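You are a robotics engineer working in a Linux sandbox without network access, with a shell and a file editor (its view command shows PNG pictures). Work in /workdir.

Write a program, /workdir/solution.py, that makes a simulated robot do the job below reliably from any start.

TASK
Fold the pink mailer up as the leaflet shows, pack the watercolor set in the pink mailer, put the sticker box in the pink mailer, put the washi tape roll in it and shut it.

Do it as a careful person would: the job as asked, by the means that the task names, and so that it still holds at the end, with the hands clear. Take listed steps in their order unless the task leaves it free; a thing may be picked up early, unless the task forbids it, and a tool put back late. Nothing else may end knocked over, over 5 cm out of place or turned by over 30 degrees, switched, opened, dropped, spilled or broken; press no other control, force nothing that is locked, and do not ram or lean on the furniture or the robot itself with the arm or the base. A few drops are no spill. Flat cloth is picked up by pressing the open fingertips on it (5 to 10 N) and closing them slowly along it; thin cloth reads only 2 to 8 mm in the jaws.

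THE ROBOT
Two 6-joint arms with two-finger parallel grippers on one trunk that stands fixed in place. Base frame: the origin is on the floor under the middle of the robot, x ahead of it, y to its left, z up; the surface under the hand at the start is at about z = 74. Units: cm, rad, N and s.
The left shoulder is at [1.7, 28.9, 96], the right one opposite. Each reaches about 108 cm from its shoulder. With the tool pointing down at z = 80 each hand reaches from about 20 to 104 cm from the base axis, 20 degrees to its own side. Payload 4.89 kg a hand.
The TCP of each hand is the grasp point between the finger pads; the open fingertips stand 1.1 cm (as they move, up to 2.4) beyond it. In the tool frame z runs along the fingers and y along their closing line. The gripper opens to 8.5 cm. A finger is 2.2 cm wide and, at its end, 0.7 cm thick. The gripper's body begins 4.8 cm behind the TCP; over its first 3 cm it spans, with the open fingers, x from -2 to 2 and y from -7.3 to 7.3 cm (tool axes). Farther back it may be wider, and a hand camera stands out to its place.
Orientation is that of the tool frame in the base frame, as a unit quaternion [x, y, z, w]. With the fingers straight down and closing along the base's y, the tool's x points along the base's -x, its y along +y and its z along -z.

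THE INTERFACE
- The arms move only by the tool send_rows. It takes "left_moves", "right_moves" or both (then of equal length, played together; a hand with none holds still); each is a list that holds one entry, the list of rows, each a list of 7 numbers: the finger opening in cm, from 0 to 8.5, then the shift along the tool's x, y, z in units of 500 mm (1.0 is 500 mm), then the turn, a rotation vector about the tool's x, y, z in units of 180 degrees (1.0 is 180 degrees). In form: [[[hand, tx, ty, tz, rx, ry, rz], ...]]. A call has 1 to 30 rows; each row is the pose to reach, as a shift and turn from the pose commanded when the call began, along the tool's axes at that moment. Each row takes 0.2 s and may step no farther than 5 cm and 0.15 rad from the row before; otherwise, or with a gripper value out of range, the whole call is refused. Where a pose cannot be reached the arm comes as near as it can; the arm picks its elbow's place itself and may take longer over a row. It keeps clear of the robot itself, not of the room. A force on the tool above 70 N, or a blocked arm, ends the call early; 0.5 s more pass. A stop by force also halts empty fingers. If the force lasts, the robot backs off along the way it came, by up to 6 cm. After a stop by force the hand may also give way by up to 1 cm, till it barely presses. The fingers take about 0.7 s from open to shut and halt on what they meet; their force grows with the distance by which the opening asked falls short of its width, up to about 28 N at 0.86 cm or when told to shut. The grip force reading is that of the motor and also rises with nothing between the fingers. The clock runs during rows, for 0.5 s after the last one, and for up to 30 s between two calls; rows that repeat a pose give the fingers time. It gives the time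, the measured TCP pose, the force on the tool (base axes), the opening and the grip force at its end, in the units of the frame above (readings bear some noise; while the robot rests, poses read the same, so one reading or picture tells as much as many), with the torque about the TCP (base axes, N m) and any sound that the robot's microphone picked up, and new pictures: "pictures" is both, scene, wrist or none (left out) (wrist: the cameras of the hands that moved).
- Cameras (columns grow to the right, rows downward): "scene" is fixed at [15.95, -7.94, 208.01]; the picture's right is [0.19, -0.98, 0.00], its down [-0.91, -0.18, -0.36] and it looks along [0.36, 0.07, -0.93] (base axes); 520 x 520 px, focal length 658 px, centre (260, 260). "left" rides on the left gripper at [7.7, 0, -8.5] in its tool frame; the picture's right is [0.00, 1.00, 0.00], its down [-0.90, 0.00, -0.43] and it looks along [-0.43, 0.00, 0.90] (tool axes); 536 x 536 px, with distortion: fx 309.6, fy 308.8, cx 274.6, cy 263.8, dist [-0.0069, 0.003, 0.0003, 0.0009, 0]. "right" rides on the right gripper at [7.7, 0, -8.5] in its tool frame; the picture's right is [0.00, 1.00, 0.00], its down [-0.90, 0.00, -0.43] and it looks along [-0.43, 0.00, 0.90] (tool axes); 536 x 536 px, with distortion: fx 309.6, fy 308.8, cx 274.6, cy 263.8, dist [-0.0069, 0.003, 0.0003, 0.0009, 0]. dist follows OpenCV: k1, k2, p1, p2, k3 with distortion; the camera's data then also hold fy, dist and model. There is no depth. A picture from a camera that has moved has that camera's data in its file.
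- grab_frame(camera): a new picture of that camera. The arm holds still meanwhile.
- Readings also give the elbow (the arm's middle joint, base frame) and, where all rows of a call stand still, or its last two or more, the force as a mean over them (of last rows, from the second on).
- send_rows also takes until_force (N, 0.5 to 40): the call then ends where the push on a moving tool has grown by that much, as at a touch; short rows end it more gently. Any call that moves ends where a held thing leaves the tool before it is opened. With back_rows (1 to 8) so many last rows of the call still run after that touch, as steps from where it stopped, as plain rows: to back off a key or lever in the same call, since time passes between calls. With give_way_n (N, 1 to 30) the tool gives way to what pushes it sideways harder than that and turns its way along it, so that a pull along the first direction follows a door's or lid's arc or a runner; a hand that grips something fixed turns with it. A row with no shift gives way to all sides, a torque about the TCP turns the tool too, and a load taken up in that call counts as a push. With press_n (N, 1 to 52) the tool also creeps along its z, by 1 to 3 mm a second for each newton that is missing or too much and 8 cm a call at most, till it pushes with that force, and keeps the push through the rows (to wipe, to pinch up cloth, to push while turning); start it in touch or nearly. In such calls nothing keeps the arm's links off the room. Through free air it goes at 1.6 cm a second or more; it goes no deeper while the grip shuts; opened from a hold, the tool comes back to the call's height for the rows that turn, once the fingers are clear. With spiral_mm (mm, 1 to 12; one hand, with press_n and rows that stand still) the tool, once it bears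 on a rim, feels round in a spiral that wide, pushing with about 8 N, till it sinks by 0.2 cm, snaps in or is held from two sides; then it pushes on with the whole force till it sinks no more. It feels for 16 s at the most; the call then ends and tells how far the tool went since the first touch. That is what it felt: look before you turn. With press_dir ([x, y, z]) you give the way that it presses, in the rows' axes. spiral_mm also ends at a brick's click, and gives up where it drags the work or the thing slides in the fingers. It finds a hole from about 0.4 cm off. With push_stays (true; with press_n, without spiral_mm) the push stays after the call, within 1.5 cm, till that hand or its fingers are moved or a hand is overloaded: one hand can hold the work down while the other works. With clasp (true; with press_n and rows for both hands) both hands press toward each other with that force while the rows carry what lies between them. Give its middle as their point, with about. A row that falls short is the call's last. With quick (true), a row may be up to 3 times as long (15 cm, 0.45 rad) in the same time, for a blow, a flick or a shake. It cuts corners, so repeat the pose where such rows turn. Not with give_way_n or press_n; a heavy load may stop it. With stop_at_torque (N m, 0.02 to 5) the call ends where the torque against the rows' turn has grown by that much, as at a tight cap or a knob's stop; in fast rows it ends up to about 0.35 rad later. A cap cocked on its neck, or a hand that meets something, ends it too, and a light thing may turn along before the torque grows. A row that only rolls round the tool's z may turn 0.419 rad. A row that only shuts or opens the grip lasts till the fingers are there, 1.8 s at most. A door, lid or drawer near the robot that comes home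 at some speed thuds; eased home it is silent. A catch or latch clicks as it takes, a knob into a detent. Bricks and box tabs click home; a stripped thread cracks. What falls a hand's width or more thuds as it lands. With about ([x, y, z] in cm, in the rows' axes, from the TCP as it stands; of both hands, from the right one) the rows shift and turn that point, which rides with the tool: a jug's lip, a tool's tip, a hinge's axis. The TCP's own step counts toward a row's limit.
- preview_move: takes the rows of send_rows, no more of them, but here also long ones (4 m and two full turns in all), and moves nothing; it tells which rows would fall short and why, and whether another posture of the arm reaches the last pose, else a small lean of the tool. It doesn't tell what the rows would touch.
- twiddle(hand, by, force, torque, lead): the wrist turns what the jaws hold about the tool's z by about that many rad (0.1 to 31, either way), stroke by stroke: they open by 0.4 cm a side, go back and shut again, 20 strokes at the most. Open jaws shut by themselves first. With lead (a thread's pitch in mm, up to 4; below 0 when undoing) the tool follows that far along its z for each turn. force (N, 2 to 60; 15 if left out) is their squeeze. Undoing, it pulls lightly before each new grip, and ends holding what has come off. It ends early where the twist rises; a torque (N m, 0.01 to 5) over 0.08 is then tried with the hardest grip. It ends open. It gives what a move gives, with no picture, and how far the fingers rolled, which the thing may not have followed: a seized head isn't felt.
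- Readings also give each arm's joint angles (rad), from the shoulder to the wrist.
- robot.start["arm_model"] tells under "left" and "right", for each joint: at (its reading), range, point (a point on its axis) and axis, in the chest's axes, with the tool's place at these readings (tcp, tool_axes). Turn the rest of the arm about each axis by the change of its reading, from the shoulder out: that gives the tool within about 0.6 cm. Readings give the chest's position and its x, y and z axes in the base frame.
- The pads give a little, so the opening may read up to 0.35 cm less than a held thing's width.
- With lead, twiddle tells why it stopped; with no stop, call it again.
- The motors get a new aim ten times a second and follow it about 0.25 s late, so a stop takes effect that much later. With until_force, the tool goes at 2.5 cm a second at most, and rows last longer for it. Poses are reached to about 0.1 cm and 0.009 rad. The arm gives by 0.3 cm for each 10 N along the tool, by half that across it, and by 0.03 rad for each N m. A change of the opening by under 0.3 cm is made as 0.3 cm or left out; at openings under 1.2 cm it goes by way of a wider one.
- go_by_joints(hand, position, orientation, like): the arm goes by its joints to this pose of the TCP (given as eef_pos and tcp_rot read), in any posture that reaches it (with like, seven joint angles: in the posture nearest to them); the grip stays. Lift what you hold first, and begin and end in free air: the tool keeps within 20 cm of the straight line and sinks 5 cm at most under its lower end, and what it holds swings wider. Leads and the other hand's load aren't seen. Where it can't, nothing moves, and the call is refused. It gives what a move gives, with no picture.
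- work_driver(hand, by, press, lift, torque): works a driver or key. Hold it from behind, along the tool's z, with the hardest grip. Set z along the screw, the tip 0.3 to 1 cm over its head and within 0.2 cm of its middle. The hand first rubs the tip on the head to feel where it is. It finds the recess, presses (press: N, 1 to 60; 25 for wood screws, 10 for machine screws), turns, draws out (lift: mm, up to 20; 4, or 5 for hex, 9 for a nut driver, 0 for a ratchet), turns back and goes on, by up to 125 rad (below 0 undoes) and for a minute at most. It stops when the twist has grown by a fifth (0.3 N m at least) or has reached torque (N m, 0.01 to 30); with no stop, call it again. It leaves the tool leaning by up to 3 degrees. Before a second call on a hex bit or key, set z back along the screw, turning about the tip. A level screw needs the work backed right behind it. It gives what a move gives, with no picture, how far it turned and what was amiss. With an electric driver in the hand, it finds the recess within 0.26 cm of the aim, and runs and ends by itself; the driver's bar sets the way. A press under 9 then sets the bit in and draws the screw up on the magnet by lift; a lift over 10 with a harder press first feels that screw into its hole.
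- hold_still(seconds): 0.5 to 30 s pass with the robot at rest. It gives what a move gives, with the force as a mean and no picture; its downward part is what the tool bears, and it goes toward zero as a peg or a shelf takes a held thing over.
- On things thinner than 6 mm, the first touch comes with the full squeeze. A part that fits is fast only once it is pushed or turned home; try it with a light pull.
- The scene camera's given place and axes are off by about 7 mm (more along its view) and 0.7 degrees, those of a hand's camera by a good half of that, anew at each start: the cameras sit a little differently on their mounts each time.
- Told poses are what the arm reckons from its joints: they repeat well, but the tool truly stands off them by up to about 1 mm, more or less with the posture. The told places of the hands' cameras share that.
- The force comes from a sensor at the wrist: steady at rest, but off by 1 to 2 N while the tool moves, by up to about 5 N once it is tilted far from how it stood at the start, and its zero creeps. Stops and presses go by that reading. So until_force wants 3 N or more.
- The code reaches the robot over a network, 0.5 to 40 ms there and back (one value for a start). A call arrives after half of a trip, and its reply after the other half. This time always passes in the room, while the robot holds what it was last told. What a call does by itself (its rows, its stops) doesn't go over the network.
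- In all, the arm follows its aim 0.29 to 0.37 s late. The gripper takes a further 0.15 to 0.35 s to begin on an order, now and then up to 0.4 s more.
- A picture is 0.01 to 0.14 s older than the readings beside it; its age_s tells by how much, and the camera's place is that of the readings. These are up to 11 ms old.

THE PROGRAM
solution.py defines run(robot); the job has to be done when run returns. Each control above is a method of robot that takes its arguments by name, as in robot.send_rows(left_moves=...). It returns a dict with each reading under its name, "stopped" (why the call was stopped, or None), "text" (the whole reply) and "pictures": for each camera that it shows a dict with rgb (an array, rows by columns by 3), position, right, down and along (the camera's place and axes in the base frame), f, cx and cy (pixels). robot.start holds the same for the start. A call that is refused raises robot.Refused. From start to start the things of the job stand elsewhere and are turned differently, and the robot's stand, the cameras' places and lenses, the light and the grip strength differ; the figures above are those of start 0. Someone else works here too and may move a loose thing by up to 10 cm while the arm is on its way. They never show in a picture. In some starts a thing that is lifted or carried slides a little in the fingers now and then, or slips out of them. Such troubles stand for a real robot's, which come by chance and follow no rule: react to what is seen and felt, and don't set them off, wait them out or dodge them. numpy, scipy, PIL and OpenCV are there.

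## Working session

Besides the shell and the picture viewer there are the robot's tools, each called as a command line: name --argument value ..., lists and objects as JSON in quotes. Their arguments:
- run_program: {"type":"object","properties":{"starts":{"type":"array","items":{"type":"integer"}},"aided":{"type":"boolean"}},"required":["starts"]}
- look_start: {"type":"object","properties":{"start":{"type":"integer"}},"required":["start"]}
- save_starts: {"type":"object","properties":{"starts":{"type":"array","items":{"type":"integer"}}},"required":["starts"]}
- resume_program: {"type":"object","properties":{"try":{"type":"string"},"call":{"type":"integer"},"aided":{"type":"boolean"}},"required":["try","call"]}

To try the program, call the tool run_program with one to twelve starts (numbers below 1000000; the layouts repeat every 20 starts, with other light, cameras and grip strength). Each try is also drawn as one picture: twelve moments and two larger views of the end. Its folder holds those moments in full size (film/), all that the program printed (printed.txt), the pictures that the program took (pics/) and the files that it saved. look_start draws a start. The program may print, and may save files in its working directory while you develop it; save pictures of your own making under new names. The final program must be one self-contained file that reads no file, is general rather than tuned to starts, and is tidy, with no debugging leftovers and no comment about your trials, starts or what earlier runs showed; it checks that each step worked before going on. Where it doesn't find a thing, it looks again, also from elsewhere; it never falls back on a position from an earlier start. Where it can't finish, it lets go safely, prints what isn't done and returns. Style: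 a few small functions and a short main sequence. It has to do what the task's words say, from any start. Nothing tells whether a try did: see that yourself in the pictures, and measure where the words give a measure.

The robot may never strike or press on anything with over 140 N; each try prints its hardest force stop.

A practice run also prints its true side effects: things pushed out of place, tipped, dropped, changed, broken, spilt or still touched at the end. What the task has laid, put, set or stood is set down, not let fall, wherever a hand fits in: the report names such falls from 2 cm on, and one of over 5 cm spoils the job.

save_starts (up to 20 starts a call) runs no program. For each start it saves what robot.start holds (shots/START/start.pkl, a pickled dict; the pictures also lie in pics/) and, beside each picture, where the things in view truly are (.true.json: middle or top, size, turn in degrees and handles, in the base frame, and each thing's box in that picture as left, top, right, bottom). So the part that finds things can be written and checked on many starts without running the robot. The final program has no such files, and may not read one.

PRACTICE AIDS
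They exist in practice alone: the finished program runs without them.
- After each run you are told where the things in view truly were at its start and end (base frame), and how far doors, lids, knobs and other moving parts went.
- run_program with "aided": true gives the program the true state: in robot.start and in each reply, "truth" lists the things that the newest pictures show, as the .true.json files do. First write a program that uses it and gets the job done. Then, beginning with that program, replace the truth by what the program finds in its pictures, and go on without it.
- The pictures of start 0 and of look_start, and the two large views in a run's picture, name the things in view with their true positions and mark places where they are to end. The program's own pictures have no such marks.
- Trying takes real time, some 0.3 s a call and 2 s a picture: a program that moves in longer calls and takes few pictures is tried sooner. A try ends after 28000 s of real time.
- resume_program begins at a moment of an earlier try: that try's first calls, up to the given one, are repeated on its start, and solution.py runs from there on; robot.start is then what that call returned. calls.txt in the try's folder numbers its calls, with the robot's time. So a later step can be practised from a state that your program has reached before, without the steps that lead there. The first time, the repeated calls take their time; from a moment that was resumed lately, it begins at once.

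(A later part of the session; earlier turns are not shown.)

```bash
cd /workdir; cat src/f_place.py src/g_fold.py src/h_shut.py
```

```text
# ---------------------------------------------------------------- sliding the blank to the table's edge

INSET = 2.5                       # of the base's middle behind the edge, for folding
WORK_AREA = np.pad(mirrored([(24.5, -4), (24.5, 7), (20, 7), (20, 32)]), ((0, 0), (0, 1)))
NOTCH, MOUTH = vec(11.7, 12.95, 0), vec(13.5, 13.3, 0)        # between back ear and lid wing


def plan_stroke(pose, goal, edge):
    """The blank's poses along one stroke toward its goal, and whether it is taken back to front."""
    swing = wrap(goal["yaw"] - pose["yaw"])
    start, end = placed(MIDDLE, pose), placed(MIDDLE, goal)
    reverse = abs(swing) > 100
    if reverse:
        swing, end[0] = swing - 90 * np.sign(swing), edge + 16
    middles = np.linspace([*start[:2], pose["yaw"]], [*end[:2], pose["yaw"] + swing], 13)
    return [shifted(dict(x=x, y=y, yaw=yaw), *-MIDDLE) for x, y, yaw in middles], reverse


def swept_area(job, goal):
    """The part of the table that sliding and folding need."""
    first = plan_stroke(job.mailer, goal, job.edge)[0]
    poses = first + plan_stroke(first[-1], goal, job.edge)[0]
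    faces = [face for pose in poses for face in mailer_faces(pose)]
    return grown(mapped(faces + [placed(WORK_AREA, goal)]), 1.5 / CELL)


def in_the_way(job, area):
    return [good for good in GOODS if (mapped(good.faces(job.goods[good])) & area).any()]


def choose_goal(job):
    """The place at the table's edge that is least in the way of other things."""
    def cost(goal):
        area = swept_area(job, goal)
        blocked = area & ~job.bare & (MAP[..., 0] > job.edge + 1)
        parking = sum(10 if parking_spot(job, good, area) else 1000 for good in in_the_way(job, area))
        return blocked.sum() * CELL ** 2 + parking + abs(goal["y"])

    return min((dict(x=job.edge + INSET, y=y, yaw=FACING) for y in range(-6, 7, 2)), key=cost)


def stroke(job, path, reverse):
    """Stand a finger in each notch of the blank and lead it along a path."""
    def finger(hand, pose, place, height=0.0):
        frame = pose | dict(yaw=pose["yaw"] + 180 * reverse)
        place = place * (1, -1 if reverse else 1, 1) + height * Z
        back, excess = hand.excess(frame, place)
        axes = leaning(back, min(excess / 0.43, 25), -Y)
        return frame, place + standoff(axes, Z), axes

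    def both(*stations, **options):
        move({hand: [finger(hand, *station) for station in stations] for hand in job.hands.values()}, **options)

    both((path[0], MOUTH, 14), settle=True)
    views = [job.view(hand) for hand in job.hands.values()]
    pose, agreeing = fit(views, "pink", mailer_faces, path[0])
    job.mailer = pose
    if agreeing > 30 and np.linalg.norm(offset(pose, path[0])) < 0.7:
        both((pose, MOUTH, 0.5))
        both(*[(pose, MOUTH, 0.2)] * 4, press_n=4)
        both((pose, NOTCH), press_n=4, step=1)
        both(*[(pose, NOTCH) for pose in path[1:]], press_n=4, step=2.5)
        both((path[-1], MOUTH), (path[-1], MOUTH, 14))
        job.mailer = path[-1]
    job.rest()


def slide_to_edge(job):
    """Clear the way and slide the blank till its front wall hangs over the table's edge."""
    goal = choose_goal(job)
    for _ in range(3 * TRIES):
        see_mailer(job)
        across, along, _ = offset(job.mailer, goal)
        if abs(across) < 1.5 and abs(along) < 0.4 and abs(wrap(job.mailer["yaw"] - FACING)) < 1.5:
            return
        area = swept_area(job, goal)
        blocking = in_the_way(job, area)
        for good in blocking:
            persist(job, park, good, area)
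        if not blocking:
            stroke(job, *plan_stroke(job.mailer, goal, job.edge))
    raise Trouble("the blank does not come to the table's edge")

# ---------------------------------------------------------------- folding the tray

def hold_down(hand, place=vec(2.5, -0.4, 0), axes=leaning(X, 22, X)):
    """Pin the base to the table with the shut fingers."""
    hand.go((place + 12 * Z - 3 * axes[:, 2], axes), place + 0.6 * Z + standoff(axes, Z))
    hand.press(30)


def let_up(hand):
    hand.go(hand.by(2 * Z), hand.by(13 * Z), settle=True)


def raise_back(job, hand, helper):
    """Tip the blank over the table's edge, get under the lid and bend the back wall over."""
    def behind(angle, radius, x=4.5):
        axes = hooking(np.interp(angle, (12, 50), (8, 30)))
        normal = vec(0, sin(angle), -cos(angle))
        return vec(x, 5.65 + radius * cos(angle), 0.1 + radius * sin(angle)) + standoff(axes, normal), axes

    move({helper: [vec(3, -10, 8), vec(3, -10, 0.8)],
          hand: [(vec(15, 25.5, 10), hooking(8)), vec(12, 25.3, 2.6)]})
    helper.go(vec(3, -10, -1.2), step=0.4)
    hand.go(vec(4.5, 24.4, 2.6), step=1.5)
    helper.go(vec(3, -10, 1), step=0.6)
    hold_down(helper, vec(2, -0.4, 0), leaning(-Y, 40, -Y))
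    hand.go(*[behind(angle, 18.8) for angle in np.linspace(12, 85, 16)], behind(85, 12, 5.5), behind(83, 5.2), step=2)
    hand.go(*[behind(angle, 5.2) for angle in np.linspace(90, 162, 9)], step=1.2)
    job.robot.hold_still(seconds=10)
    hand.go(*[behind(angle, 4.8, 5) for angle in np.linspace(130, 70, 5)], vec(20, 13, 7), vec(24, 0, 14))
    helper.go(helper.by(vec(0, -2, 5)), vec(12, -4, 14), settle=True)


def hooking(toward):
    """Tool axes with the fingers lying low, as they reach behind the back wall."""
    return leaning(heading(toward), 65, heading(toward - 90))


def raise_front(job, hand, helper):
    """Hook the overhanging front wall from below and bend it over."""
    axes = leaning(-Y, 35, X)

    def before(angle, radius, beyond=0.0):
        edge = vec(5, -5.65 - radius * cos(angle), 0.1 + radius * sin(angle))
        return edge + 0.75 * np.cross(axes[:, 2], X) + beyond * axes[:, 2]

    under = before(0, 6.45, 2.2)
    hold_down(helper, vec(4, 2.3, 0), leaning(X, 22, -Y))
    hand.go((vec(6, -8, 10), axes), under + vec(0, -1.8, 4), under + vec(0, -1.6, -0.7), under - Z)
    hand.go(under + 1.5 * Z, *[before(angle, 6.45, 2.2) for angle in (25, 35, 45, 55)], before(70, 4.5),
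            before(80, 4.8), *[before(angle, 5) for angle in np.linspace(90, 151, 7)], step=1.1)
    job.robot.hold_still(seconds=10)
    hand.go(*[before(angle, 5) for angle in np.linspace(130, 70, 4)], vec(6, -10, 10))
    let_up(helper)


def turn_ears(job, hand, helper):
    """Sweep the front ear and the back ear of one side inward."""
    hold_down(helper)
    for end in (-1, 1):
        flip = vec(1, end, 1)
        axes = leaning(heading(-30) * flip, 50, heading(-90 - 30 * end))

        def outside(angle, radius):
            place = vec(8.5 + radius * cos(angle), 5.75 - radius * sin(angle), 1.3)
            return place * flip + standoff(axes, vec(sin(angle), cos(angle), 0) * flip)

        if end < 0:
            hand.go(vec(8, -7, 11), (vec(10, -10, 9), axes), vec(14, -10, 2), vec(12.5, -8.6, 2))
        else:
            hand.go(vec(17, 3, 7), (vec(17.5, 10, 3), axes), vec(15, 10, 2), vec(12.5, 8.6, 2))
        hand.go(*[outside(angle, 3.6) for angle in np.linspace(0, 90, 7)],
                *[outside(angle, 3.7) for angle in np.linspace(100, 163, 6)], step=1.1)
        job.robot.hold_still(seconds=4)
        hand.go(*[outside(angle, 3.8) for angle in np.linspace(150, 80, 4)], vec(12, 2 * end, 8))
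    let_up(helper)


def push_back_wall(hand):
    hand.go(vec(17, 3, 9), (vec(17, 11, 4), hooking(30)), vec(5, 10, 3.5))
    hand.go(vec(5, 5.65, 3.5) + standoff(hooking(30), Y), (), (), step=0.6)
    return vec(5, 10, 3.5), vec(17, 11, 4), (vec(17, 6, 10), leaning(X, 20, -Y))


def push_front_wall(hand):
    hand.go((vec(11, -9.5, 10), DOWN), vec(5, -9.5, 3))
    hand.go(vec(5, -6.7, 3), (), (), step=0.6)
    return vec(5, -9.5, 3), vec(11, -9.5, 10)


def roll_over(hand):
    """Lift the side panel by its overhanging end, bend it over the ears and take the wall between the jaws."""
    axes = leaning(X, 45, -Y)
    along, face = vec(sin(45), 0, cos(45)), vec(-cos(45), 0, sin(45))

    def at(angle, y, radius=13.4):
        return vec(8.83 + radius * cos(angle), y, radius * sin(angle))

    def hooked(angle, y):
        return at(angle, y) - 2.4 * along - 0.9 * face

    def astride(inner, z, opening=5.5):
        return vec(inner + opening / 2, 0, z), DOWN, opening

    under = hooked(0, -5) - 0.8 * Z
    hand.go((vec(15, 1, 10), leaning(X, 20, -Y)), (under + vec(2.4, 0, 8.8), axes), under + 2.4 * X, under)
    hand.go(hooked(15, -5), hooked(20, -3), hooked(30, -1), hooked(45, 0),
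            *[at(angle, 0, 11.2) - 0.7 * face for angle in (55, 65, 75, 88)], step=1.2)
    hand.go(astride(9.6, 11.2, 0), *[astride(9.8, 11.2, opening) for opening in (2, 4, 5.5)], astride(8.5, 11.1),
            astride(6.5, 10.1), astride(5.2, 8.6), astride(4.7, 7.1), step=1)
    hand.go(astride(4.7, 3.2), step=0.7)
    hand.go(astride(4.3, 3.2, 5), astride(5.1, 3.2, 4), astride(6.1, 3.2, 3), astride(7.1, 3.2, 2),
            astride(7.65, 3.2, 1.4), step=0.5)
    hand.go((vec(8.4, 2.3, 2), leaning(-Y, 30, -Y)), step=1)


def knead(hand, helper):
    """Bear on the wall with the palm, pinch and ease off; gives whether both tabs have clicked home."""
    for opening in (0.5, 1.5):
        if hand.clicks + helper.clicks < 2:
            hand.press(25, opening)
    return hand.clicks + helper.clicks >= 2


def lock_side(job, hand, helper):
    """Roll one side wall over its ears and work its tabs into their slots."""
    hold_down(helper)
    for push in (push_back_wall, push_front_wall):
        hand.go(*push(hand))
    hand.clicks = helper.clicks = 0
    roll_over(hand)
    hand.press(25)
    locked = knead(hand, helper)
    let_up(helper)
    for push in (push_back_wall, push_front_wall) * 2:
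        if not locked:
            way_out = push(helper)
            locked = knead(hand, helper)
            helper.go(*way_out)
    hand.grip(3)
    hand.go((vec(8.5, -2, 14), DOWN), settle=True)
    if not locked:
        job.robot.hold_still(seconds=25)


def fold(job, action, side, angles, slack=20):
    """Make a fold with one hand while the other helps, until its creases keep their angles."""
    for _ in range(TRIES):
        attempt(job, action, job.hands[side], job.hands[-side])
        job.rest()
        job.mailer = job.mailer | angles
        see_mailer(job, *angles)
        if all(job.mailer[crease] > angle - slack for crease, angle in angles.items()):
            return
    raise Trouble("a fold does not stay")


def draw_in(job):
    """Take the tray by its wall and slide it back from the table's edge."""
    hand = job.hands[RIGHT]
    goal = dict(x=max(job.edge + 8, 54), y=job.mailer["y"], yaw=FACING)
    hand.go((vec(8.5, 0, 12), 3), vec(8.5, 0, 4.5))
    hand.grip(0.5)
    hand.go(goal, step=2)
    hand.grip(3)
    hand.go(vec(8.5, 0, 14))
    job.mailer = job.mailer | goal
    job.rest()
    see_mailer(job, "lid")
    if job.mailer["x"] < goal["x"] - 2:
        raise Trouble("the tray did not follow the hand")


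def fold_tray(job):
    persist(job, survey)
    persist(job, slide_to_edge)
    fold(job, raise_back, RIGHT, {"back": 82, "lid": -14})
    fold(job, raise_front, RIGHT, {"front": 88})
    for side in (RIGHT, LEFT):
        fold(job, turn_ears, side, {("front ear", side): 90, ("back ear", side): 90, "back": 78, "front": 82}, 30)
    for side in (LEFT, RIGHT):
        # From above, the front wall seems to lean in: its cut edge is not pink.
        job.mailer = job.mailer | {"back": 89, "front": 94, ("top", side): 90, ("inner", side): 90}
        job.mailer = job.mailer | {(ear, s): 90 for ear in ("front ear", "back ear") for s in HAND}
        fold(job, lock_side, side, {("outer", side): 90}, 10)
        job.mailer = job.mailer | {("outer", side): 90}
    persist(job, draw_in)

# ---------------------------------------------------------------- shutting the lid

HINGE = vec(0, 5.75, 6.6)         # of the lid
UPRIGHT = 80                      # the lid's slope while it is held


def slope(angle):
    """A direction that rises from the mailer's back (0) over upright (90) to its front (180)."""
    return vec(0, cos(angle), sin(angle))


def on_lid(distance):
    return HINGE + distance * slope(UPRIGHT) + 2.5 * X


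def clamp_lid(hand, depth=10.3, opening=0):
    """Take the standing flap between the jaws from above."""
    hand.go((vec(14, 4, 26), pointing(-slope(UPRIGHT), X), 7), on_lid(20), on_lid(11.1))
    hand.go((on_lid(depth), opening), (), (), (), step=0.3)


def steady(hand):
    """Hold the tray down by the top of its side wall."""
    hand.go((vec(12, -1, 12), leaning(X, 25, X)), vec(9.45, -1, 7.2))
    hand.press(15)


def turn_wing(job, hand, helper):
    """Sweep one wing of the lid inward while the other hand holds the lid."""
    up, inward = slope(UPRIGHT), slope(UPRIGHT + 90)
    axes = pointing(-(sin(50) * X + cos(50) * up + 0.17 * inward), inward)

    def behind(angle, radius=3.8):
        place = HINGE + 6.2 * up + 7.69 * X + radius * (cos(angle) * X + sin(angle) * inward)
        return place + standoff(axes, sin(angle) * X - cos(angle) * inward)

    clamp_lid(helper)
    hand.go((behind(0) + 7 * X + 7 * up, axes), behind(0) + 7 * X - 2.5 * inward, behind(0) - 2.5 * inward)
    hand.go(*[behind(angle) for angle in (*np.linspace(0, 90, 7), *np.linspace(100, 155, 5))], step=1.2)
    job.robot.hold_still(seconds=4)
    hand.go(*[behind(angle, 4.2) for angle in np.linspace(140, 70, 4)], behind(70) + 6 * X + 2 * up)
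    helper.grip(4)
    helper.go(on_lid(20), vec(20, 6, 26))


def bend_flap(job, hand, helper):
    """Hold the flap loosely at its crease and turn it over toward the front."""
    def gripping(lid, flap, distance=1.6):
        return HINGE + 11 * slope(lid) + distance * slope(lid + flap) + 2.5 * X, pointing(-slope(lid + flap), X)

    steady(helper)
    clamp_lid(hand, 12.6, 0.7)
    hand.go(*[gripping(*angles) for angles in (*np.linspace((UPRIGHT, 0), (55, 70), 6),
                                               *np.linspace((55, 70), (45, 128), 5))])
    job.robot.hold_still(seconds=8)
    hand.go(*[gripping(*angles) for angles in np.linspace((45, 128), (65, 70), 4)])
    hand.grip(3)
    hand.go(gripping(65, 70, 9), vec(18, 2, 26))
    let_up(helper)


def tuck_in(job, hand, helper):
    """Lead the lid down with one finger while the other tucks the flap behind the front wall."""
    def astride(lid, radius, tool):
        return HINGE + radius * slope(lid) + 2.15 * slope(tool - 90) + 2 * X, pointing(-slope(tool), X), 4.3

    arc = [(55, 12.3, 88), (66, 12.3, 87), (77, 12.3, 87), (88, 12.3, 86), (99, 12.3, 86), (110, 12.3, 85),
           (120, 12.3, 88), (130, 12.3, 92), (140, 12.2, 96), (150, 11.4, 105), (158, 10.7, 113),
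           (166, 10.2, 120), (171, 10.2, 120), (176, 10.2, 120)]
    steady(helper)
    hand.go(astride(90, 21, 100), astride(65, 18, 95), astride(*arc[0]))
    hand.go(*[astride(*station) for station in arc], step=1.5)
    hand.go((vec(2, -3.5, 7.3), pointing(-Z, X), 5), step=0.6)
    hand.go(vec(2, -3.5, 13))
    hand.grip(0)
    hand.go(vec(2, -3.8, 7.5), step=1)
    hand.press(15)
    hand.press(15)
    for each in (hand, helper):
        let_up(each)


def shut(job):
    for side in (RIGHT, LEFT):
        fold(job, turn_wing, side, {("wing", side): 88, "lid": -12})
    fold(job, bend_flap, RIGHT, {"flap": 63, "lid": -19})
    fold(job, tuck_in, RIGHT, {"lid": 90, "flap": 90}, 10)


def run(robot):
    job = Job(robot)
    steps = [("the mailer is not folded up", fold_tray)]
    steps += [(f"the {good.name} is not packed", lambda job, good=good: pack(job, good)) for good in GOODS]
    steps += [("the mailer is not shut", shut)]
    try:
        while steps:
            steps[0][1](job)
            steps.pop(0)
    except (Trouble, robot.Refused) as trouble:
        print(f"Gave up ({trouble}):", "; ".join(undone for undone, _ in steps))
        back_off(job)
```

```bash
cd /workdir/dev; cat tr.py; cat ov.py; cat t2.txt; cat off.py; cat build.py
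```

```text
"""tr.py RUN from to: tip pose (frame coords), force per call"""
import sys,pickle,numpy as np,glob
exec(compile(''.join(open(f).read() for f in sorted(glob.glob('/workdir/src/[ac]_*.py'))),'prog','exec'))
np.set_printoptions(precision=1,suppress=True,linewidth=200)
T=pickle.load(open(glob.glob(f'/workdir/runs/{sys.argv[1]}/trace.pkl')[0],'rb'))
def line(e,n):
    fr=e['frames'][n]; R=Rotation.from_quat(e[n+'_tcp_rot']).as_matrix(); w=e[n+'_grip_width']; B=turn(Z,fr['yaw'])
    tip=(vec(*e[n+'_eef_pos'])+R[:,2]*overhang(w)-placed(np.zeros(3),fr))@B
    return '%s tip%s F%s w%.1f/%.0f'%(n[0],tip,np.round(vec(*e[n+'_force'])@B).astype(int),w,e[n+'_grasp_force'])
if __name__=='__main__':
  for e in T:
    if int(sys.argv[2])<=e['call']<=int(sys.argv[3]):
        print(e['call'],'%.0f'%e['t'],e['where'].split('<')[0],*[line(e,n) for n in ('left','right') if n[0] in e['who'] or len(sys.argv)>4],' '.join('%s=%s'%(k[:7],v) for k,v in e['args'].items() if k in('press_n','until_force','seconds')),(e['stop'] or '')[:60])

# ---- dev overlay
import pickle,base64,zlib,time as _time,sys as _sys
np.set_printoptions(precision=1,suppress=True,linewidth=200)
TRACE=[]; REAL={}; T={}; LOG=[]; STATES={}; N=[0]; NOW=[0.0]; J=[None]; VERBOSE=False
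class Spy:
    def __init__(s,r): s._r=r; s.start=r.start; s.Refused=r.Refused; s._note(r.start)
    def _note(s,o):
        NOW[0]=o.get('time',NOW[0])
        for t in o.get('truth') or []: T[t['name'].replace('pink mailer ','')]=t
        if o.get('heard') and (VERBOSE or o['heard']!='click, click'): print('   heard',o['heard'],'call',N[0],where())
        if o.get('stopped') and 'as much as' not in o['stopped'] and (VERBOSE or 'held thing' not in o['stopped']): print('   stop',o['stopped'][:110],'call',N[0],where())
        if 'out of reach' in o.get('text',''): print('   short',[l[:170] for l in o['text'].split('\n') if 'out of reach' in l],where())
        return o
    def __getattr__(s,k):
        def f(**a):
            N[0]+=1; t0=_time.time(); o=s._note(getattr(s._r,k)(**a)); REAL[k]=REAL.get(k,0)+_time.time()-t0
            if k!='grab_frame' and J[0]: TRACE.append(dict(call=N[0],where=where(),t=NOW[0],frames={h.name:h.frame for h in J[0].hands.values()},stop=o.get('stopped'),args={x:y for x,y in a.items() if 'moves' not in x},who=[x[0] for x in a if 'moves' in x],**{x:y for x,y in o.items() if x.startswith(('left','right'))}))
            if k=='grab_frame':
                p=o['pictures'][a['camera']]; LOG.append(dict(call=N[0],cam=a['camera'],where=where(),truth={t['name'].replace('pink mailer ',''):t for t in o.get('truth') or []},
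                    mailer=J[0] and J[0].mailer,fingers=J[0] and {h.name:h.fingers() for h in J[0].hands.values()},frames=J[0] and {h.name:h.frame for h in J[0].hands.values()},cams=J[0] and {n:(c.wood,c.error) for n,c in J[0].cameras.items()}))
            return o
        return f
def where():
    f=_sys._getframe(); L=[]
    while f:
        if f.f_code.co_name not in('where','f','_note','send','move','go','view','look','persist','<lambda>','run','_run','w','press','grip','both','<listcomp>','attempt') and 'Hand' in f.f_globals: L.append(f.f_code.co_name)
        f=f.f_back
    return '<'.join(L[:2])
NAMES={'back':'back wall','front':'front wall','lid':'lid','flap':'tuck flap'}
for _s,_n in HAND.items(): NAMES.update({('back ear',_s):_n+' back ear',('front ear',_s):_n+' front ear',('outer',_s):_n+' outer wall',('top',_s):_n+' wall top',('inner',_s):_n+' inner wall',('wing',_s):_n+' lid wing'})
def short(n): return ''.join(w[0] for w in n.split()) if n!='lid' else n
def err(p,name,per=360):
    t=T.get(name)
    if not t or not p: return '?'
    return '(%.2f %.2f %.1f)'%(p['x']-t['centre'][0],p['y']-t['centre'][1],wrap(p['yaw']-t['yaw'],per))
def angles(job,cre=None):
    return ' '.join('%s=%.0f/%.0f'%(short(n),job.mailer.get(k,0),T[n]['now']) for k,n in NAMES.items() if n in T and ((cre and k in cre) or abs(job.mailer.get(k,0)-T[n]['now'])>6))
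def dump():
    pickle.dump(TRACE,open('trace.pkl','wb'))
    pickle.dump(LOG,open('log.pkl','wb')); pickle.dump(STATES,open('states.pkl','wb'))
def checkpoint(job):
    STATES[N[0]]=dict(mailer=job.mailer,goods={g.name:p for g,p in job.goods.items()},edge=job.edge,bare=job.bare.copy(),cams={n:(c.wood,c.error) for n,c in job.cameras.items()})
def after(name,fn):
    g=globals(); old=g[name]
    def w(*a,**k):
        r=old(*a,**k); fn(r,*a); return r
    w.__name__=name; g[name]=w
def _mm(v,job,*cre):
    checkpoint(job); m=job.mailer
    t=T.get('pink mailer'); big=t and (np.hypot(m['x']-t['centre'][0],m['y']-t['centre'][1])>0.25 or abs(wrap(m['yaw']-t['yaw']))>1.2); mm=mismatch(v,m)
    s='%d t%.0f %s [%.1f %.1f %.0f]%s%s %s'%(N[0],NOW[0],LOG[-1]['where'].split('<')[-1][:5],m['x'],m['y'],m['yaw'],err(m,'pink mailer')*bool(big),' mm%.0f'%mm*bool(mm>9),angles(job,cre))
    open('full.txt','a').write(s+'\n')
    if VERBOSE: print(s)
after('see_mailer',_mm)
def _sv(r,job):
    checkpoint(job); print('%3d survey edge %.2f'%(N[0],job.edge),err(job.mailer,'pink mailer'),*[err(p,g.name,1 if g.round else 180) for g,p in job.goods.items()])
after('survey',_sv)
after('choose_goal',lambda r,job:print('    goal y',r['y'],[g.name[:5] for g in in_the_way(job,swept_area(job,r))]))
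def _cl(r,job,hand):
    t=T.get(hand.load.name); g=hand.load
    if t and (VERBOSE or np.hypot(hand.frame['x']-t['centre'][0],hand.frame['y']-t['centre'][1])>0.2 or t['tilt']>3): print('    load',g.name[:5],err(hand.frame,g.name,1 if g.round else 180),'dz %.2f tilt %s w %.2f f %.0f'%(hand.frame['z']+TABLE+g.size[2]/2-t['centre'][2],t['tilt'],hand.reply[hand.name+'_grip_width'],hand.reply[hand.name+'_grasp_force']))
after('check_load',_cl)
def _pk(r,job,g):
    checkpoint(job); m=T.get('pink mailer')
    for g,t in [(g,T.get(g.name)) for g in (GOODS if g is WASHI else [g])]: print('    packed',g.name[:5],offset(dict(x=t['centre'][0],y=t['centre'][1],z=t['centre'][2]-TABLE,yaw=0),dict(x=m['centre'][0],y=m['centre'][1],yaw=m['yaw'])),'yaw %.0f'%wrap(t['yaw']-m['yaw'],180),'tilt',t['tilt'])
after('pack',_pk)
_Job=Job.__init__
def _init(s,r): _Job(s,r); J[0]=s
Job.__init__=_init
def resumed(robot,blob):
    st=pickle.loads(zlib.decompress(base64.b64decode(blob))); job=Job.__new__(Job); J[0]=job
    job.robot=robot; job.mailer=st['mailer']; job.edge=st['edge']; job.bare=st['bare']; job.goods={g:st['goods'][g.name] for g in GOODS}
    robot.start=dict(robot.start); robot.start.setdefault('arm_model',{n:{'point':[[6,-42*s,0]]} for s,n in HAND.items()})
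    o=robot._r.hold_still(seconds=0.5); robot.start.update({k:v for k,v in o.items() if k.startswith(('left','right'))})
    job.hands={s:Hand(robot,s) for s in HAND}; job.cameras={}
    for h in job.hands.values(): h.opening=0; h.frame=job.mailer
    for n,(w,e) in st['cams'].items(): c=job.cameras[n]=Camera.__new__(Camera); c.wood,c.error=w,e
    return job
_run=run
def run(robot):
    t0=_time.time()
    try: MAIN(Spy(robot))
    finally: dump(); print('end t%.0f calls %d real %.0f'%(NOW[0],N[0],_time.time()-t0),_time.strftime('%H:%M',_time.gmtime(t0)))
MAIN=_run
def MAIN(robot):
    _run(robot); job=J[0]; h=job.hands[RIGHT]
    job.look(h,job.mailer,vec(22,5,8),leaning(X,35,-Y)); job.rest()
    job.look(h,job.mailer,vec(22,0,6),leaning(X,50,-Y)); job.rest()
    print('final',*['%s=%.0f'%(short(n),T[n]['now']) for n in NAMES.values() if n in T and abs(T[n]['now']-90)>3 or n=='lid'])
"""offline helpers: load(run) -> list of log entries with .view"""
import glob,json,pickle,time,sys,os
exec(compile(''.join(open(f).read() for f in sorted(glob.glob('/workdir/src/?_*.py'))),'prog','exec'))
np.set_printoptions(precision=2,suppress=True,linewidth=200)
def pic(f):
    p=json.load(open(f[:-4]+'.json')); p={k:np.array(v) if isinstance(v,list) else v for k,v in p.items()}; p['rgb']=cv2.imread(f)[:,:,::-1]; return p
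def load(run):
    d=glob.glob(f'/workdir/runs/{run:03d}*' if isinstance(run,int) else f'/workdir/runs/{run}')[0]; L=pickle.load(open(d+'/log.pkl','rb')); F=[f for f in sorted(glob.glob(d+'/pics/*.png'),key=lambda f:int(os.path.basename(f).split('_')[0]))]
    F=F[len(F)-len(L):]
    for e,f in zip(L,F): assert f.endswith(e['cam']+'.png'),(f,e['cam']); e['file']=f
    return L
def cams(e):
    C={}
    for n,(w,er) in e['cams'].items(): c=C[n]=Camera.__new__(Camera); c.wood,c.error=w,er
    return C
def view(e,C=None): return View((C or cams(e))[e['cam']],pic(e['file']),[e['fingers'][e['cam']]] if e['cam'] in e.get('fingers',{}) else [])
NAMES={'back':'back wall','front':'front wall','lid':'lid','flap':'tuck flap'}
for _s,_n in HAND.items(): NAMES.update({('back ear',_s):_n+' back ear',('front ear',_s):_n+' front ear',('outer',_s):_n+' outer wall',('top',_s):_n+' wall top',('inner',_s):_n+' inner wall',('wing',_s):_n+' lid wing'})
def true(e,name='pink mailer'):
    t=e['truth'].get(name)
    if not t: return None
    p=dict(x=t['centre'][0],y=t['centre'][1],yaw=t['yaw'])
    if name=='pink mailer': p|={k:e['truth'][n]['now'] if n in e['truth'] else (e['mailer'] or {}).get(k,0) for k,n in NAMES.items()}
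    return p
def d(p,q,per=360): return '(%.2f %.2f %.1f)'%(p['x']-q['x'],p['y']-q['y'],wrap(p['yaw']-q['yaw'],per)) if p and q else '?'
def show(v,faces=(),masks=True):
    im=np.ascontiguousarray(np.asarray(v.picture['rgb'])[:,:,::-1]).copy()
    if masks:
        im[~v.masks['known']]//=2
        for k,c in (('ground',(0,140,0)),('pink',(255,0,255)),('blue',(255,0,0)),('yellow',(0,255,255)),('teal',(255,255,0))): im[v.masks[k]]=0.65*im[v.masks[k]]+0.35*np.array(c)
    for f in faces: cv2.polylines(im,[np.round(v.project(f)*16).astype(np.int32)],True,(255,255,255),1,cv2.LINE_AA,4)
    return im
def mont(ims,n=3,sz=500,out='/workdir/v/m.png'):
    L=[cv2.resize(i,(sz,sz),interpolation=cv2.INTER_AREA) for i in ims]
    while len(L)%n: L.append(L[0]*0)
    cv2.imwrite(out,np.vstack([np.hstack(L[i:i+n]) for i in range(0,len(L),n)]))
def state(run,call=None):
    S=pickle.load(open(f'/workdir/runs/{run}/states.pkl','rb')); st=S[call or min(S)]
    job=Job.__new__(Job); job.mailer=st['mailer']; job.edge=st['edge']; job.bare=st['bare']; job.goods={g:st['goods'][g.name] for g in GOODS}
    class H: pass
    job.hands={}
    for s in HAND: h=job.hands[s]=H(); h.side=s; h.shoulder=vec(6,-42*s,0)
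    return job
#!/usr/bin/env python3
"""build.py [final | dev [extra.py] | resume RUN CALL 'code']"""
import sys,glob,pickle,base64,zlib
s=''.join(open(f).read() for f in sorted(glob.glob('/workdir/src/?_*.py'))); a=sys.argv[1:]
if a[0]!='final': s+=open('/workdir/dev/ov.py').read()
if a[0]=='dev' and len(a)>1: s+=a[1]+'\n'
if a[0]=='resume':
    st=pickle.load(open(glob.glob(f'/workdir/runs/{a[1]}*/states.pkl')[0],'rb'))[int(a[2])]
    s+='BLOB=%r\ndef MAIN(robot):\n    N[0]=%d; job=resumed(robot,BLOB)\n'%(base64.b64encode(zlib.compress(pickle.dumps(st))),int(a[2])+1)+''.join('    '+l+'\n' for l in a[3].split('\n'))
open('/workdir/solution.py','w').write(s); compile(s,'solution.py','exec'); print(len(s.split('\n')),'lines')
```

```bash
cd /workdir/dev; python3 tr.py 039_start46 141 190 both
```

```text
141 321 hold_down l tip[-25.   -0.4  24. ] F[ 1 -1  0] w0.0/15 r tip[ 2.5 -0.5  1. ] F[0 1 1] w0.0/16  
142 323 hold_down l tip[-25.   -0.5  24. ] F[ 0 -1  0] w0.0/14 r tip[ 2.6 -0.5  0.7] F[ 1 -5 32] w0.0/11 press_n=30 
143 328 push_back_wall l tip[-5.  10.   3.5] F[ 1 -2  0] w0.0/15 r tip[ 2.6 -0.5  0.7] F[ 0 -4 29] w0.0/10  
144 330 push_back_wall l tip[-5.   6.8  3.4] F[ 1 -1 -1] w0.0/15 r tip[ 2.5 -0.5  0.7] F[ 1 -5 29] w0.0/10  
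145 333 lock_side l tip[-17.    5.9  10. ] F[ 1 -1  0] w0.0/15 r tip[ 2.5 -0.5  0.7] F[ 0 -4 29] w0.0/10  
146 336 push_front_wall l tip[-5.  -9.5  2.9] F[ 1 -1  0] w0.0/15 r tip[ 2.5 -0.4  0.7] F[ 0 -4 29] w0.0/10  
147 338 push_front_wall l tip[-5.  -6.7  3. ] F[ 1 -3  0] w0.0/10 r tip[ 2.5 -0.4  0.7] F[ 1 -4 29] w0.0/10  
148 339 lock_side l tip[-11.   -9.6   9.9] F[1 0 0] w0.0/15 r tip[ 2.5 -0.4  0.7] F[ 1 -4 29] w0.0/10  
149 342 roll_over l tip[-21.2  -5.   -3.1] F[ 1 -1  0] w0.0/15 r tip[ 2.5 -0.4  0.7] F[ 1 -4 29] w0.0/10  
150 347 roll_over l tip[-9.7 -0.  10.7] F[ 0 -1  0] w0.0/15 r tip[ 2.6 -0.3  0.6] F[ 2 -1 30] w0.0/9  
151 352 roll_over l tip[-7.5 -0.   7.2] F[ 0 -1  3] w5.6/0 r tip[ 2.6 -0.3  0.6] F[ 2 -1 30] w0.0/10  
152 354 roll_over l tip[-7.5  0.   3.2] F[ 1 -1  2] w5.5/1 r tip[ 2.6 -0.3  0.6] F[ 2 -1 30] w0.0/10  
153 356 roll_over l tip[-8.2  0.   3.1] F[ 6  1 -2] w1.7/6 r tip[ 2.6 -0.3  0.6] F[ 2 -1 30] w0.0/10  
154 358 roll_over l tip[-8.2  2.1  2.2] F[2 0 0] w1.5/2 r tip[ 2.6 -0.3  0.6] F[ 1  0 30] w0.0/10  stopped in row 4 (left hand): the held thing left the tool; 
155 359 roll_over l tip[-8.2  2.1  2.2] F[ 6 -4  4] w1.6/3 r tip[ 2.6 -0.3  0.6] F[ 1  1 30] w0.0/10  
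156 361 lock_side l tip[-8.3  2.2  1.2] F[ 3 -5 25] w1.6/4 r tip[ 2.6 -0.3  0.6] F[ 0  1 29] w0.0/10 press_n=25 
157 363 knead l tip[-8.4  2.2  1.1] F[ 0 -6 27] w1.2/13 r tip[ 2.6 -0.3  0.6] F[ 0  1 28] w0.0/10 press_n=25 
158 365 knead l tip[-8.4  2.2  1.2] F[ 0 -1 25] w1.5/0 r tip[ 2.6 -0.3  0.6] F[ 1  1 29] w0.0/11 press_n=25 
159 367 let_up l tip[-8.4  2.2  1.2] F[ 0 -2 25] w1.5/0 r tip[ 2.5 -0.6 12.6] F[0 1 0] w0.0/16  
160 372 push_back_wall l tip[-8.4  2.2  1.2] F[ 0 -1 25] w1.5/0 r tip[ 5.  10.1  3.5] F[1 1 2] w0.0/16  
161 374 push_back_wall l tip[-8.4  2.2  1.2] F[ 0 -1 25] w1.5/0 r tip[5.  6.9 3.5] F[1 3 2] w0.0/16  
162 377 knead l tip[-8.4  2.2  1.2] F[ 1 -2 25] w1.2/16 r tip[5.  6.9 3.5] F[0 3 1] w0.0/16 press_n=25 
163 379 knead l tip[-8.4  2.2  1.2] F[ 0 -3 25] w1.5/0 r tip[5.  6.9 3.5] F[1 2 1] w0.0/16 press_n=25 
164 382 lock_side l tip[-8.4  2.2  1.2] F[ 0 -3 26] w1.5/0 r tip[17.   6.1 10.1] F[0 1 0] w0.0/16  
165 384 push_front_wall l tip[-8.4  2.2  1.2] F[ 1 -2 25] w1.5/0 r tip[ 5.  -9.5  3. ] F[-1  0  0] w0.0/16  
166 386 push_front_wall l tip[-8.4  2.3  1.2] F[ 0 -2 25] w1.5/0 r tip[ 5.  -6.7  3. ] F[ 1 -1  0] w0.0/16  
167 390 knead l tip[-8.4  2.3  1.1] F[ 0 -2 26] w1.1/12 r tip[ 5.  -6.6  3. ] F[0 0 0] w0.0/16 press_n=25 
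168 392 knead l tip[-8.4  2.3  1.2] F[-1  0 23] w1.4/0 r tip[ 5.  -6.6  3. ] F[0 0 0] w0.0/16 press_n=25 
169 394 lock_side l tip[-8.4  2.3  1.2] F[ 0 -2 25] w1.4/0 r tip[11.  -9.5  9.9] F[0 0 0] w0.0/16  
170 398 push_back_wall l tip[-8.4  2.3  1.2] F[ 0  0 25] w1.4/0 r tip[ 5.  10.1  3.5] F[1 1 2] w0.0/16  
171 400 push_back_wall l tip[-8.4  2.3  1.2] F[ 0 -2 26] w1.4/0 r tip[5.1 6.9 3.5] F[2 5 1] w0.0/16  
172 402 knead l tip[-8.4  2.2  1.2] F[ 1 -1 25] w1.2/13 r tip[5.1 6.9 3.5] F[1 5 1] w0.0/16 press_n=25 
173 405 knead l tip[-8.4  2.3  1.2] F[-1 -3 23] w1.5/0 r tip[5.  6.9 3.5] F[1 3 1] w0.0/16 press_n=25 
174 408 lock_side l tip[-8.4  2.3  1.2] F[ 0 -2 26] w1.5/0 r tip[16.9  6.1 10.1] F[0 1 0] w0.0/16  
175 410 push_front_wall l tip[-8.4  2.3  1.2] F[ 0 -2 25] w1.5/0 r tip[ 5.  -9.5  3. ] F[-1  0  1] w0.0/16  
176 412 push_front_wall l tip[-8.4  2.3  1.2] F[ 0 -2 25] w1.5/0 r tip[ 5.  -6.7  3. ] F[ 1 -2  0] w0.0/16  
177 415 knead l tip[-8.4  2.3  1.2] F[ 0 -2 25] w1.1/12 r tip[ 5.  -6.7  3. ] F[ 0 -1  0] w0.0/16 press_n=25 
178 417 knead l tip[-8.4  2.3  1.2] F[ 0  0 26] w1.5/0 r tip[ 5.  -6.7  3. ] F[0 0 0] w0.0/16 press_n=25 
179 419 lock_side l tip[-8.4  2.3  1.2] F[ 0 -2 25] w1.5/0 r tip[10.9 -9.4  9.9] F[0 0 0] w0.0/16  
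180 420 lock_side l tip[-8.4  2.2  1.3] F[ 1 -2 26] w3.0/0 r tip[11.  -9.4  9.9] F[0 0 0] w0.0/16  
181 422 lock_side l tip[-8.5 -2.1 13.1] F[0 0 0] w3.0/0 r tip[10.9 -9.4  9.9] F[0 0 0] w0.0/16  
182 448 lock_side l tip[-8.5 -2.1 13.1] F[1 0 0] w3.0/0 r tip[11.  -9.4  9.9] F[0 0 0] w0.0/16 seconds=25 
183 450 rest l tip[-25.    0.   23.9] F[ 1 -1  0] w0.0/14 r tip[25.  0. 24.] F[0 0 0] w0.0/16  
184 453 see_mailer l tip[-25.   -0.4  23.9] F[ 1 -1  0] w0.0/15 r tip[ 4.9  7.  28.9] F[0 0 0] w0.0/16  
186 456 rest l tip[-25.   -0.4  23.9] F[ 1 -1  0] w0.0/14 r tip[25. -0. 24.] F[-1  0  0] w0.0/16  
187 458 see_mailer l tip[-5.   6.9 29. ] F[ 0 -1  0] w0.0/14 r tip[24.9  2.1 24. ] F[-1  0  1] w0.0/16  
189 461 rest l tip[-25.    0.1  24. ] F[ 1 -1  0] w0.0/14 r tip[24.9  2.1 24. ] F[-1  0  0] w0.0/16  
190 463 see_mailer l tip[-25.   -2.1  24. ] F[1 0 0] w0.0/14 r tip[ 5.  7. 29.] F[0 0 0] w0.0/16  
```

```bash
cd /workdir/dev; python3 tr.py 039_start48 96 112 both; echo; python3 tr.py 039_start51 96 112 both; echo; for s in 46 48 51 42 49; do echo == $s; cat ../runs/039_start$s/full.txt | cut -c1-250; done
```

```text
96 258 roll_over l tip[-21.2  -5.2  -3.1] F[ 0 -2 -1] w0.0/13 r tip[ 2.5 -0.2  0.6] F[ 4 -6 31] w0.0/14  
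97 262 roll_over l tip[-9.7 -0.1 10.7] F[ 0 -2 -1] w0.0/12 r tip[ 2.5 -0.1  0.6] F[ 4 -1 30] w0.0/14  
98 267 roll_over l tip[-7.5 -0.1  7.2] F[-1  1  3] w5.5/0 r tip[ 2.5 -0.1  0.6] F[ 3 -1 30] w0.0/14  
99 269 roll_over l tip[-7.5 -0.1  3.3] F[1 1 1] w5.5/0 r tip[ 2.5 -0.1  0.6] F[ 2 -1 30] w0.0/14  
100 272 roll_over l tip[-8.3 -0.1  3.2] F[ 3  1 -2] w1.7/7 r tip[ 2.5 -0.1  0.6] F[ 3 -1 30] w0.0/15  
101 274 roll_over l tip[-8.3  2.1  2.3] F[2 2 0] w1.6/4 r tip[ 2.5 -0.   0.6] F[ 3 -1 30] w0.0/14  stopped in row 4 (left hand): the held thing left the tool; 
102 275 roll_over l tip[-8.3  2.1  2.2] F[ 2 -3  6] w1.6/5 r tip[ 2.5 -0.   0.6] F[ 2 -1 30] w0.0/14  
103 277 lock_side l tip[-8.3  2.3  1.3] F[ 3 -4 25] w1.6/3 r tip[ 2.5 -0.   0.6] F[ 2  0 29] w0.0/14 press_n=25 
104 279 knead l tip[-8.4  2.2  1.3] F[-2 -3 24] w1.2/16 r tip[ 2.5 -0.   0.6] F[ 2  0 29] w0.0/14 press_n=25 
105 281 knead l tip[-8.4  2.2  1.3] F[-3 -1 24] w1.5/0 r tip[ 2.5 -0.   0.6] F[ 2  0 29] w0.0/14 press_n=25 
106 283 let_up l tip[-8.4  2.3  1.3] F[-3 -2 24] w1.5/0 r tip[ 2.5 -0.3 12.4] F[1 0 0] w0.0/19  
107 288 push_back_wall l tip[-8.4  2.3  1.3] F[-3 -2 25] w1.5/0 r tip[ 5.  10.   3.4] F[ 1  0 -1] w0.0/20  
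108 290 push_back_wall l tip[-8.4  2.3  1.3] F[-2 -2 24] w1.5/0 r tip[5.1 6.8 3.5] F[ 1  2 -1] w0.0/19  
109 293 knead l tip[-8.4  2.3  1.2] F[-3  0 26] w1.2/14 r tip[5.1 6.8 3.5] F[ 0  2 -2] w0.0/20 press_n=25 
110 294 knead l tip[-8.4  2.3  1.2] F[-3 -3 26] w1.5/0 r tip[5.1 6.8 3.5] F[ 1  1 -2] w0.0/20 press_n=25 
111 298 lock_side l tip[-8.4  2.3  1.2] F[-1 -2 26] w1.5/0 r tip[17.   6.1  9.9] F[ 1  0 -1] w0.0/19  
112 300 push_front_wall l tip[-8.4  2.3  1.2] F[-1  0 26] w1.5/0 r tip[ 5.  -9.5  2.9] F[1 0 0] w0.0/19  

96 255 roll_over l tip[-21.2  -4.9  -3.1] F[1 1 0] w0.0/29 r tip[ 2.4 -0.6  0.6] F[ 1 -5 30] w0.0/26  
97 260 roll_over l tip[-9.7  0.  10.7] F[0 1 0] w0.0/29 r tip[ 2.4 -0.5  0.6] F[ 4 -2 29] w0.0/26  
98 265 roll_over l tip[-7.5  0.   7.1] F[-1  0  3] w5.5/0 r tip[ 2.4 -0.5  0.6] F[ 3 -1 29] w0.0/26  
99 267 roll_over l tip[-7.5  0.1  3.3] F[2 0 2] w5.5/1 r tip[ 2.4 -0.5  0.6] F[ 3 -2 29] w0.0/26  
100 269 roll_over l tip[-8.3  0.1  3.1] F[ 3  0 -1] w1.8/12 r tip[ 2.4 -0.5  0.6] F[ 3 -2 29] w0.0/26  
101 270 roll_over l tip[-8.4  2.3  2.1] F[ 1  0 -1] w1.4/2 r tip[ 2.5 -0.4  0.6] F[ 3  0 29] w0.0/26  stopped in row 4 (left hand): the held thing left the tool; 
102 271 roll_over l tip[-8.4  2.3  2.1] F[0 0 3] w1.4/2 r tip[ 2.5 -0.4  0.6] F[ 3  0 29] w0.0/26  
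103 273 lock_side l tip[-8.3  2.3  1.2] F[-1 -2 24] w1.4/3 r tip[ 2.5 -0.4  0.6] F[ 2  1 28] w0.0/26 press_n=25 
104 275 knead l tip[-8.6  2.2  1.2] F[-8 -3 25] w1.0/17 r tip[ 2.5 -0.4  0.6] F[ 3  1 29] w0.0/26 press_n=25 
105 277 knead l tip[-8.4  2.2  1.1] F[-2 -3 23] w1.5/0 r tip[ 2.5 -0.4  0.6] F[ 3  1 29] w0.0/26 press_n=25 
106 279 let_up l tip[-8.4  2.2  1. ] F[-2 -5 24] w1.5/0 r tip[ 2.4 -0.7 12.5] F[0 1 0] w0.0/29  
107 281 lock_side l tip[-8.4  2.2  1.1] F[-1 -2 25] w3.0/0 r tip[ 2.4 -0.7 12.5] F[0 1 0] w0.0/29  
108 282 lock_side l tip[-8.4 -2.1 13. ] F[0 0 0] w3.0/0 r tip[ 2.4 -0.6 12.5] F[0 1 0] w0.0/29  
109 286 rest l tip[-25.   -0.1  23.9] F[1 1 0] w0.0/27 r tip[25.  -0.  23.9] F[0 1 0] w0.0/29  
110 288 see_mailer l tip[-25.   -0.1  24. ] F[ 2  0 -1] w0.0/27 r tip[ 5.   7.1 28.9] F[1 0 0] w0.0/29  
112 291 rest l tip[-25.   -0.1  24. ] F[1 0 0] w0.0/27 r tip[25.  -0.1 24. ] F[0 0 0] w0.0/29  

== 46
27 t45 slide [59.2 -10.9 134] 
48 t77 slide [59.2 -10.9 134] 
60 t99 slide [55.7 6.0 180] 
72 t119 slide [41.1 0.7 262] 
84 t139 slide [42.0 0.1 269] 
99 t186 fold [41.5 0.2 269] bw=82/82 lid=-13/-15 lbe=0/-10
110 t225 fold [41.6 0.2 269] fw=89/87 lbe=0/-10 lfe=0/-13 rfe=0/-13
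125 t271 fold [41.6 0.2 269] bw=76/77 fw=83/80 lbe=0/-10 lfe=0/-13 rbe=102/91 rfe=110/94
140 t317 fold [41.7 0.2 269] bw=76/76 fw=82/79 lbe=99/91 lfe=109/93 rbe=102/91 rfe=110/94
== 48
19 t36 slide [74.5 0.1 -109] 
31 t55 slide [57.3 -0.2 -90] 
46 t102 fold [56.9 -0.1 -90] bw=81/82 lid=-12/-14 lbe=0/-9
57 t141 fold [57.1 -0.1 -90] fw=89/87 lbe=0/-9 lfe=0/-12 rfe=0/-12
72 t187 fold [57.1 -0.1 -90] bw=74/75 fw=83/79 lbe=0/-9 lfe=0/-12 rbe=103/92 rfe=107/92
87 t232 fold [57.1 -0.2 -90] bw=76/77 fw=82/79 lbe=98/91 lfe=106/94 rbe=103/92 rfe=107/92
== 51
19 t36 slide [57.6 5.9 -98] 
31 t55 slide [47.2 3.9 -90] 
46 t102 fold [46.6 4.0 -91] bw=81/82 lid=-13/-15 lbe=0/-9
57 t140 fold [46.7 4.0 -90] fw=89/87 lbe=0/-9 lfe=0/-13 rfe=0/-13
72 t184 fold [46.7 4.0 -90] bw=76/76 fw=83/80 lbe=0/-9 lfe=0/-13 rbe=100/91 rfe=111/93
87 t229 fold [46.8 4.0 -90] bw=74/75 fw=83/80 lbe=99/93 lfe=105/94 rbe=100/91 rfe=111/93
== 42
19 t36 slide [70.1 -3.8 -70] 
58 t89 slide [70.1 -3.8 -70] 
70 t109 slide [57.3 -3.8 -90] 
85 t157 fold [56.8 -3.7 -90] bw=81/81 lid=-13/-15 lbe=0/-9
96 t194 fold [56.9 -3.8 -90] fw=89/87 lbe=0/-9 lfe=0/-12 rfe=0/-12
111 t241 fold [56.9 -3.8 -90] bw=76/76 fw=81/79 lbe=0/-9 lfe=0/-12 rbe=101/93 rfe=106/92
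126 t287 fold [56.9 -3.8 -90] bw=74/75 fw=83/80 lbe=99/92 lfe=107/93 rbe=101/93 rfe=106/92
152 t351 fold [57.7 -3.7 -93](0.31 0.10 -0.3) mm14 fw=94/88 low=91/90
175 t413 fold [58.9 -3.7 -92] row=89/90 rwt=90/82 riw=90/98
184 t429 draw_ [62.4 -3.7 -88] lid=-14/-15 rwt=90/82 riw=90/97
209 t467 pack [62.6 -3.7 -87] lid=-14/-15 rwt=90/82 riw=90/97
234 t506 pack [62.6 -3.7 -87] lid=-14/-15 rwt=90/82 riw=90/97
266 t556 pack [62.7 -3.7 -87] lid=-14/-15 rwt=90/82 riw=90/97
278 t589 fold [62.5 -3.7 -87] lid=-11/-13 rwt=90/82 riw=90/97 rlw=96/91
290 t623 fold [62.4 -3.8 -87] lid=-10/-13 llw=92/90 rwt=90/82 riw=90/97
304 t666 fold [62.6 -3.9 -86] lid=-19/-19 tf=59/60 rwt=90/82 riw=90/97
320 t705 fold [62.6 -3.9 -86] mm10 lid=92/91 tf=82/88 rwt=90/82 riw=90/97
== 49
19 t36 slide [68.9 -8.2 -105] 
31 t56 slide [52.0 -6.1 -90] 
46 t103 fold [51.4 -6.0 -90] bw=81/82 lid=-13/-14 lbe=0/-9
57 t142 fold [51.6 -6.1 -89] fw=89/86 lbe=0/-9 lfe=0/-10 rfe=0/-10
72 t189 fold [51.6 -6.0 -89] bw=75/76 fw=81/78 lbe=0/-9 lfe=0/-10 rbe=99/91 rfe=117/94
87 t235 fold [51.6 -6.0 -89] bw=74/76 fw=81/78 lbe=99/91 lfe=106/93 rbe=99/91 rfe=117/94
112 t298 fold [52.4 -5.9 -92](0.20 0.14 -1.4) mm15 low=91/90
135 t360 fold [53.2 -5.8 -92] row=90/90
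144 t376 draw_ [57.1 -5.6 -88] lid=-14/-15
169 t414 pack [57.3 -5.7 -88] lid=-14/-15
194 t455 pack [57.3 -5.6 -88] lid=-14/-15
222 t502 pack [57.3 -5.7 -88] lid=-14/-15
234 t537 fold [57.2 -5.6 -88] lid=-10/-12 rlw=98/90
246 t570 fold [57.1 -5.6 -88] lid=-10/-12 llw=91/89 rlw=98/90
260 t612 fold [57.2 -5.6 -88] lid=-19/-20 tf=59/60 rlw=98/90
276 t652 fold [57.1 -5.6 -88] mm10 lid=92/92 tf=81/88 rlw=98/90
```

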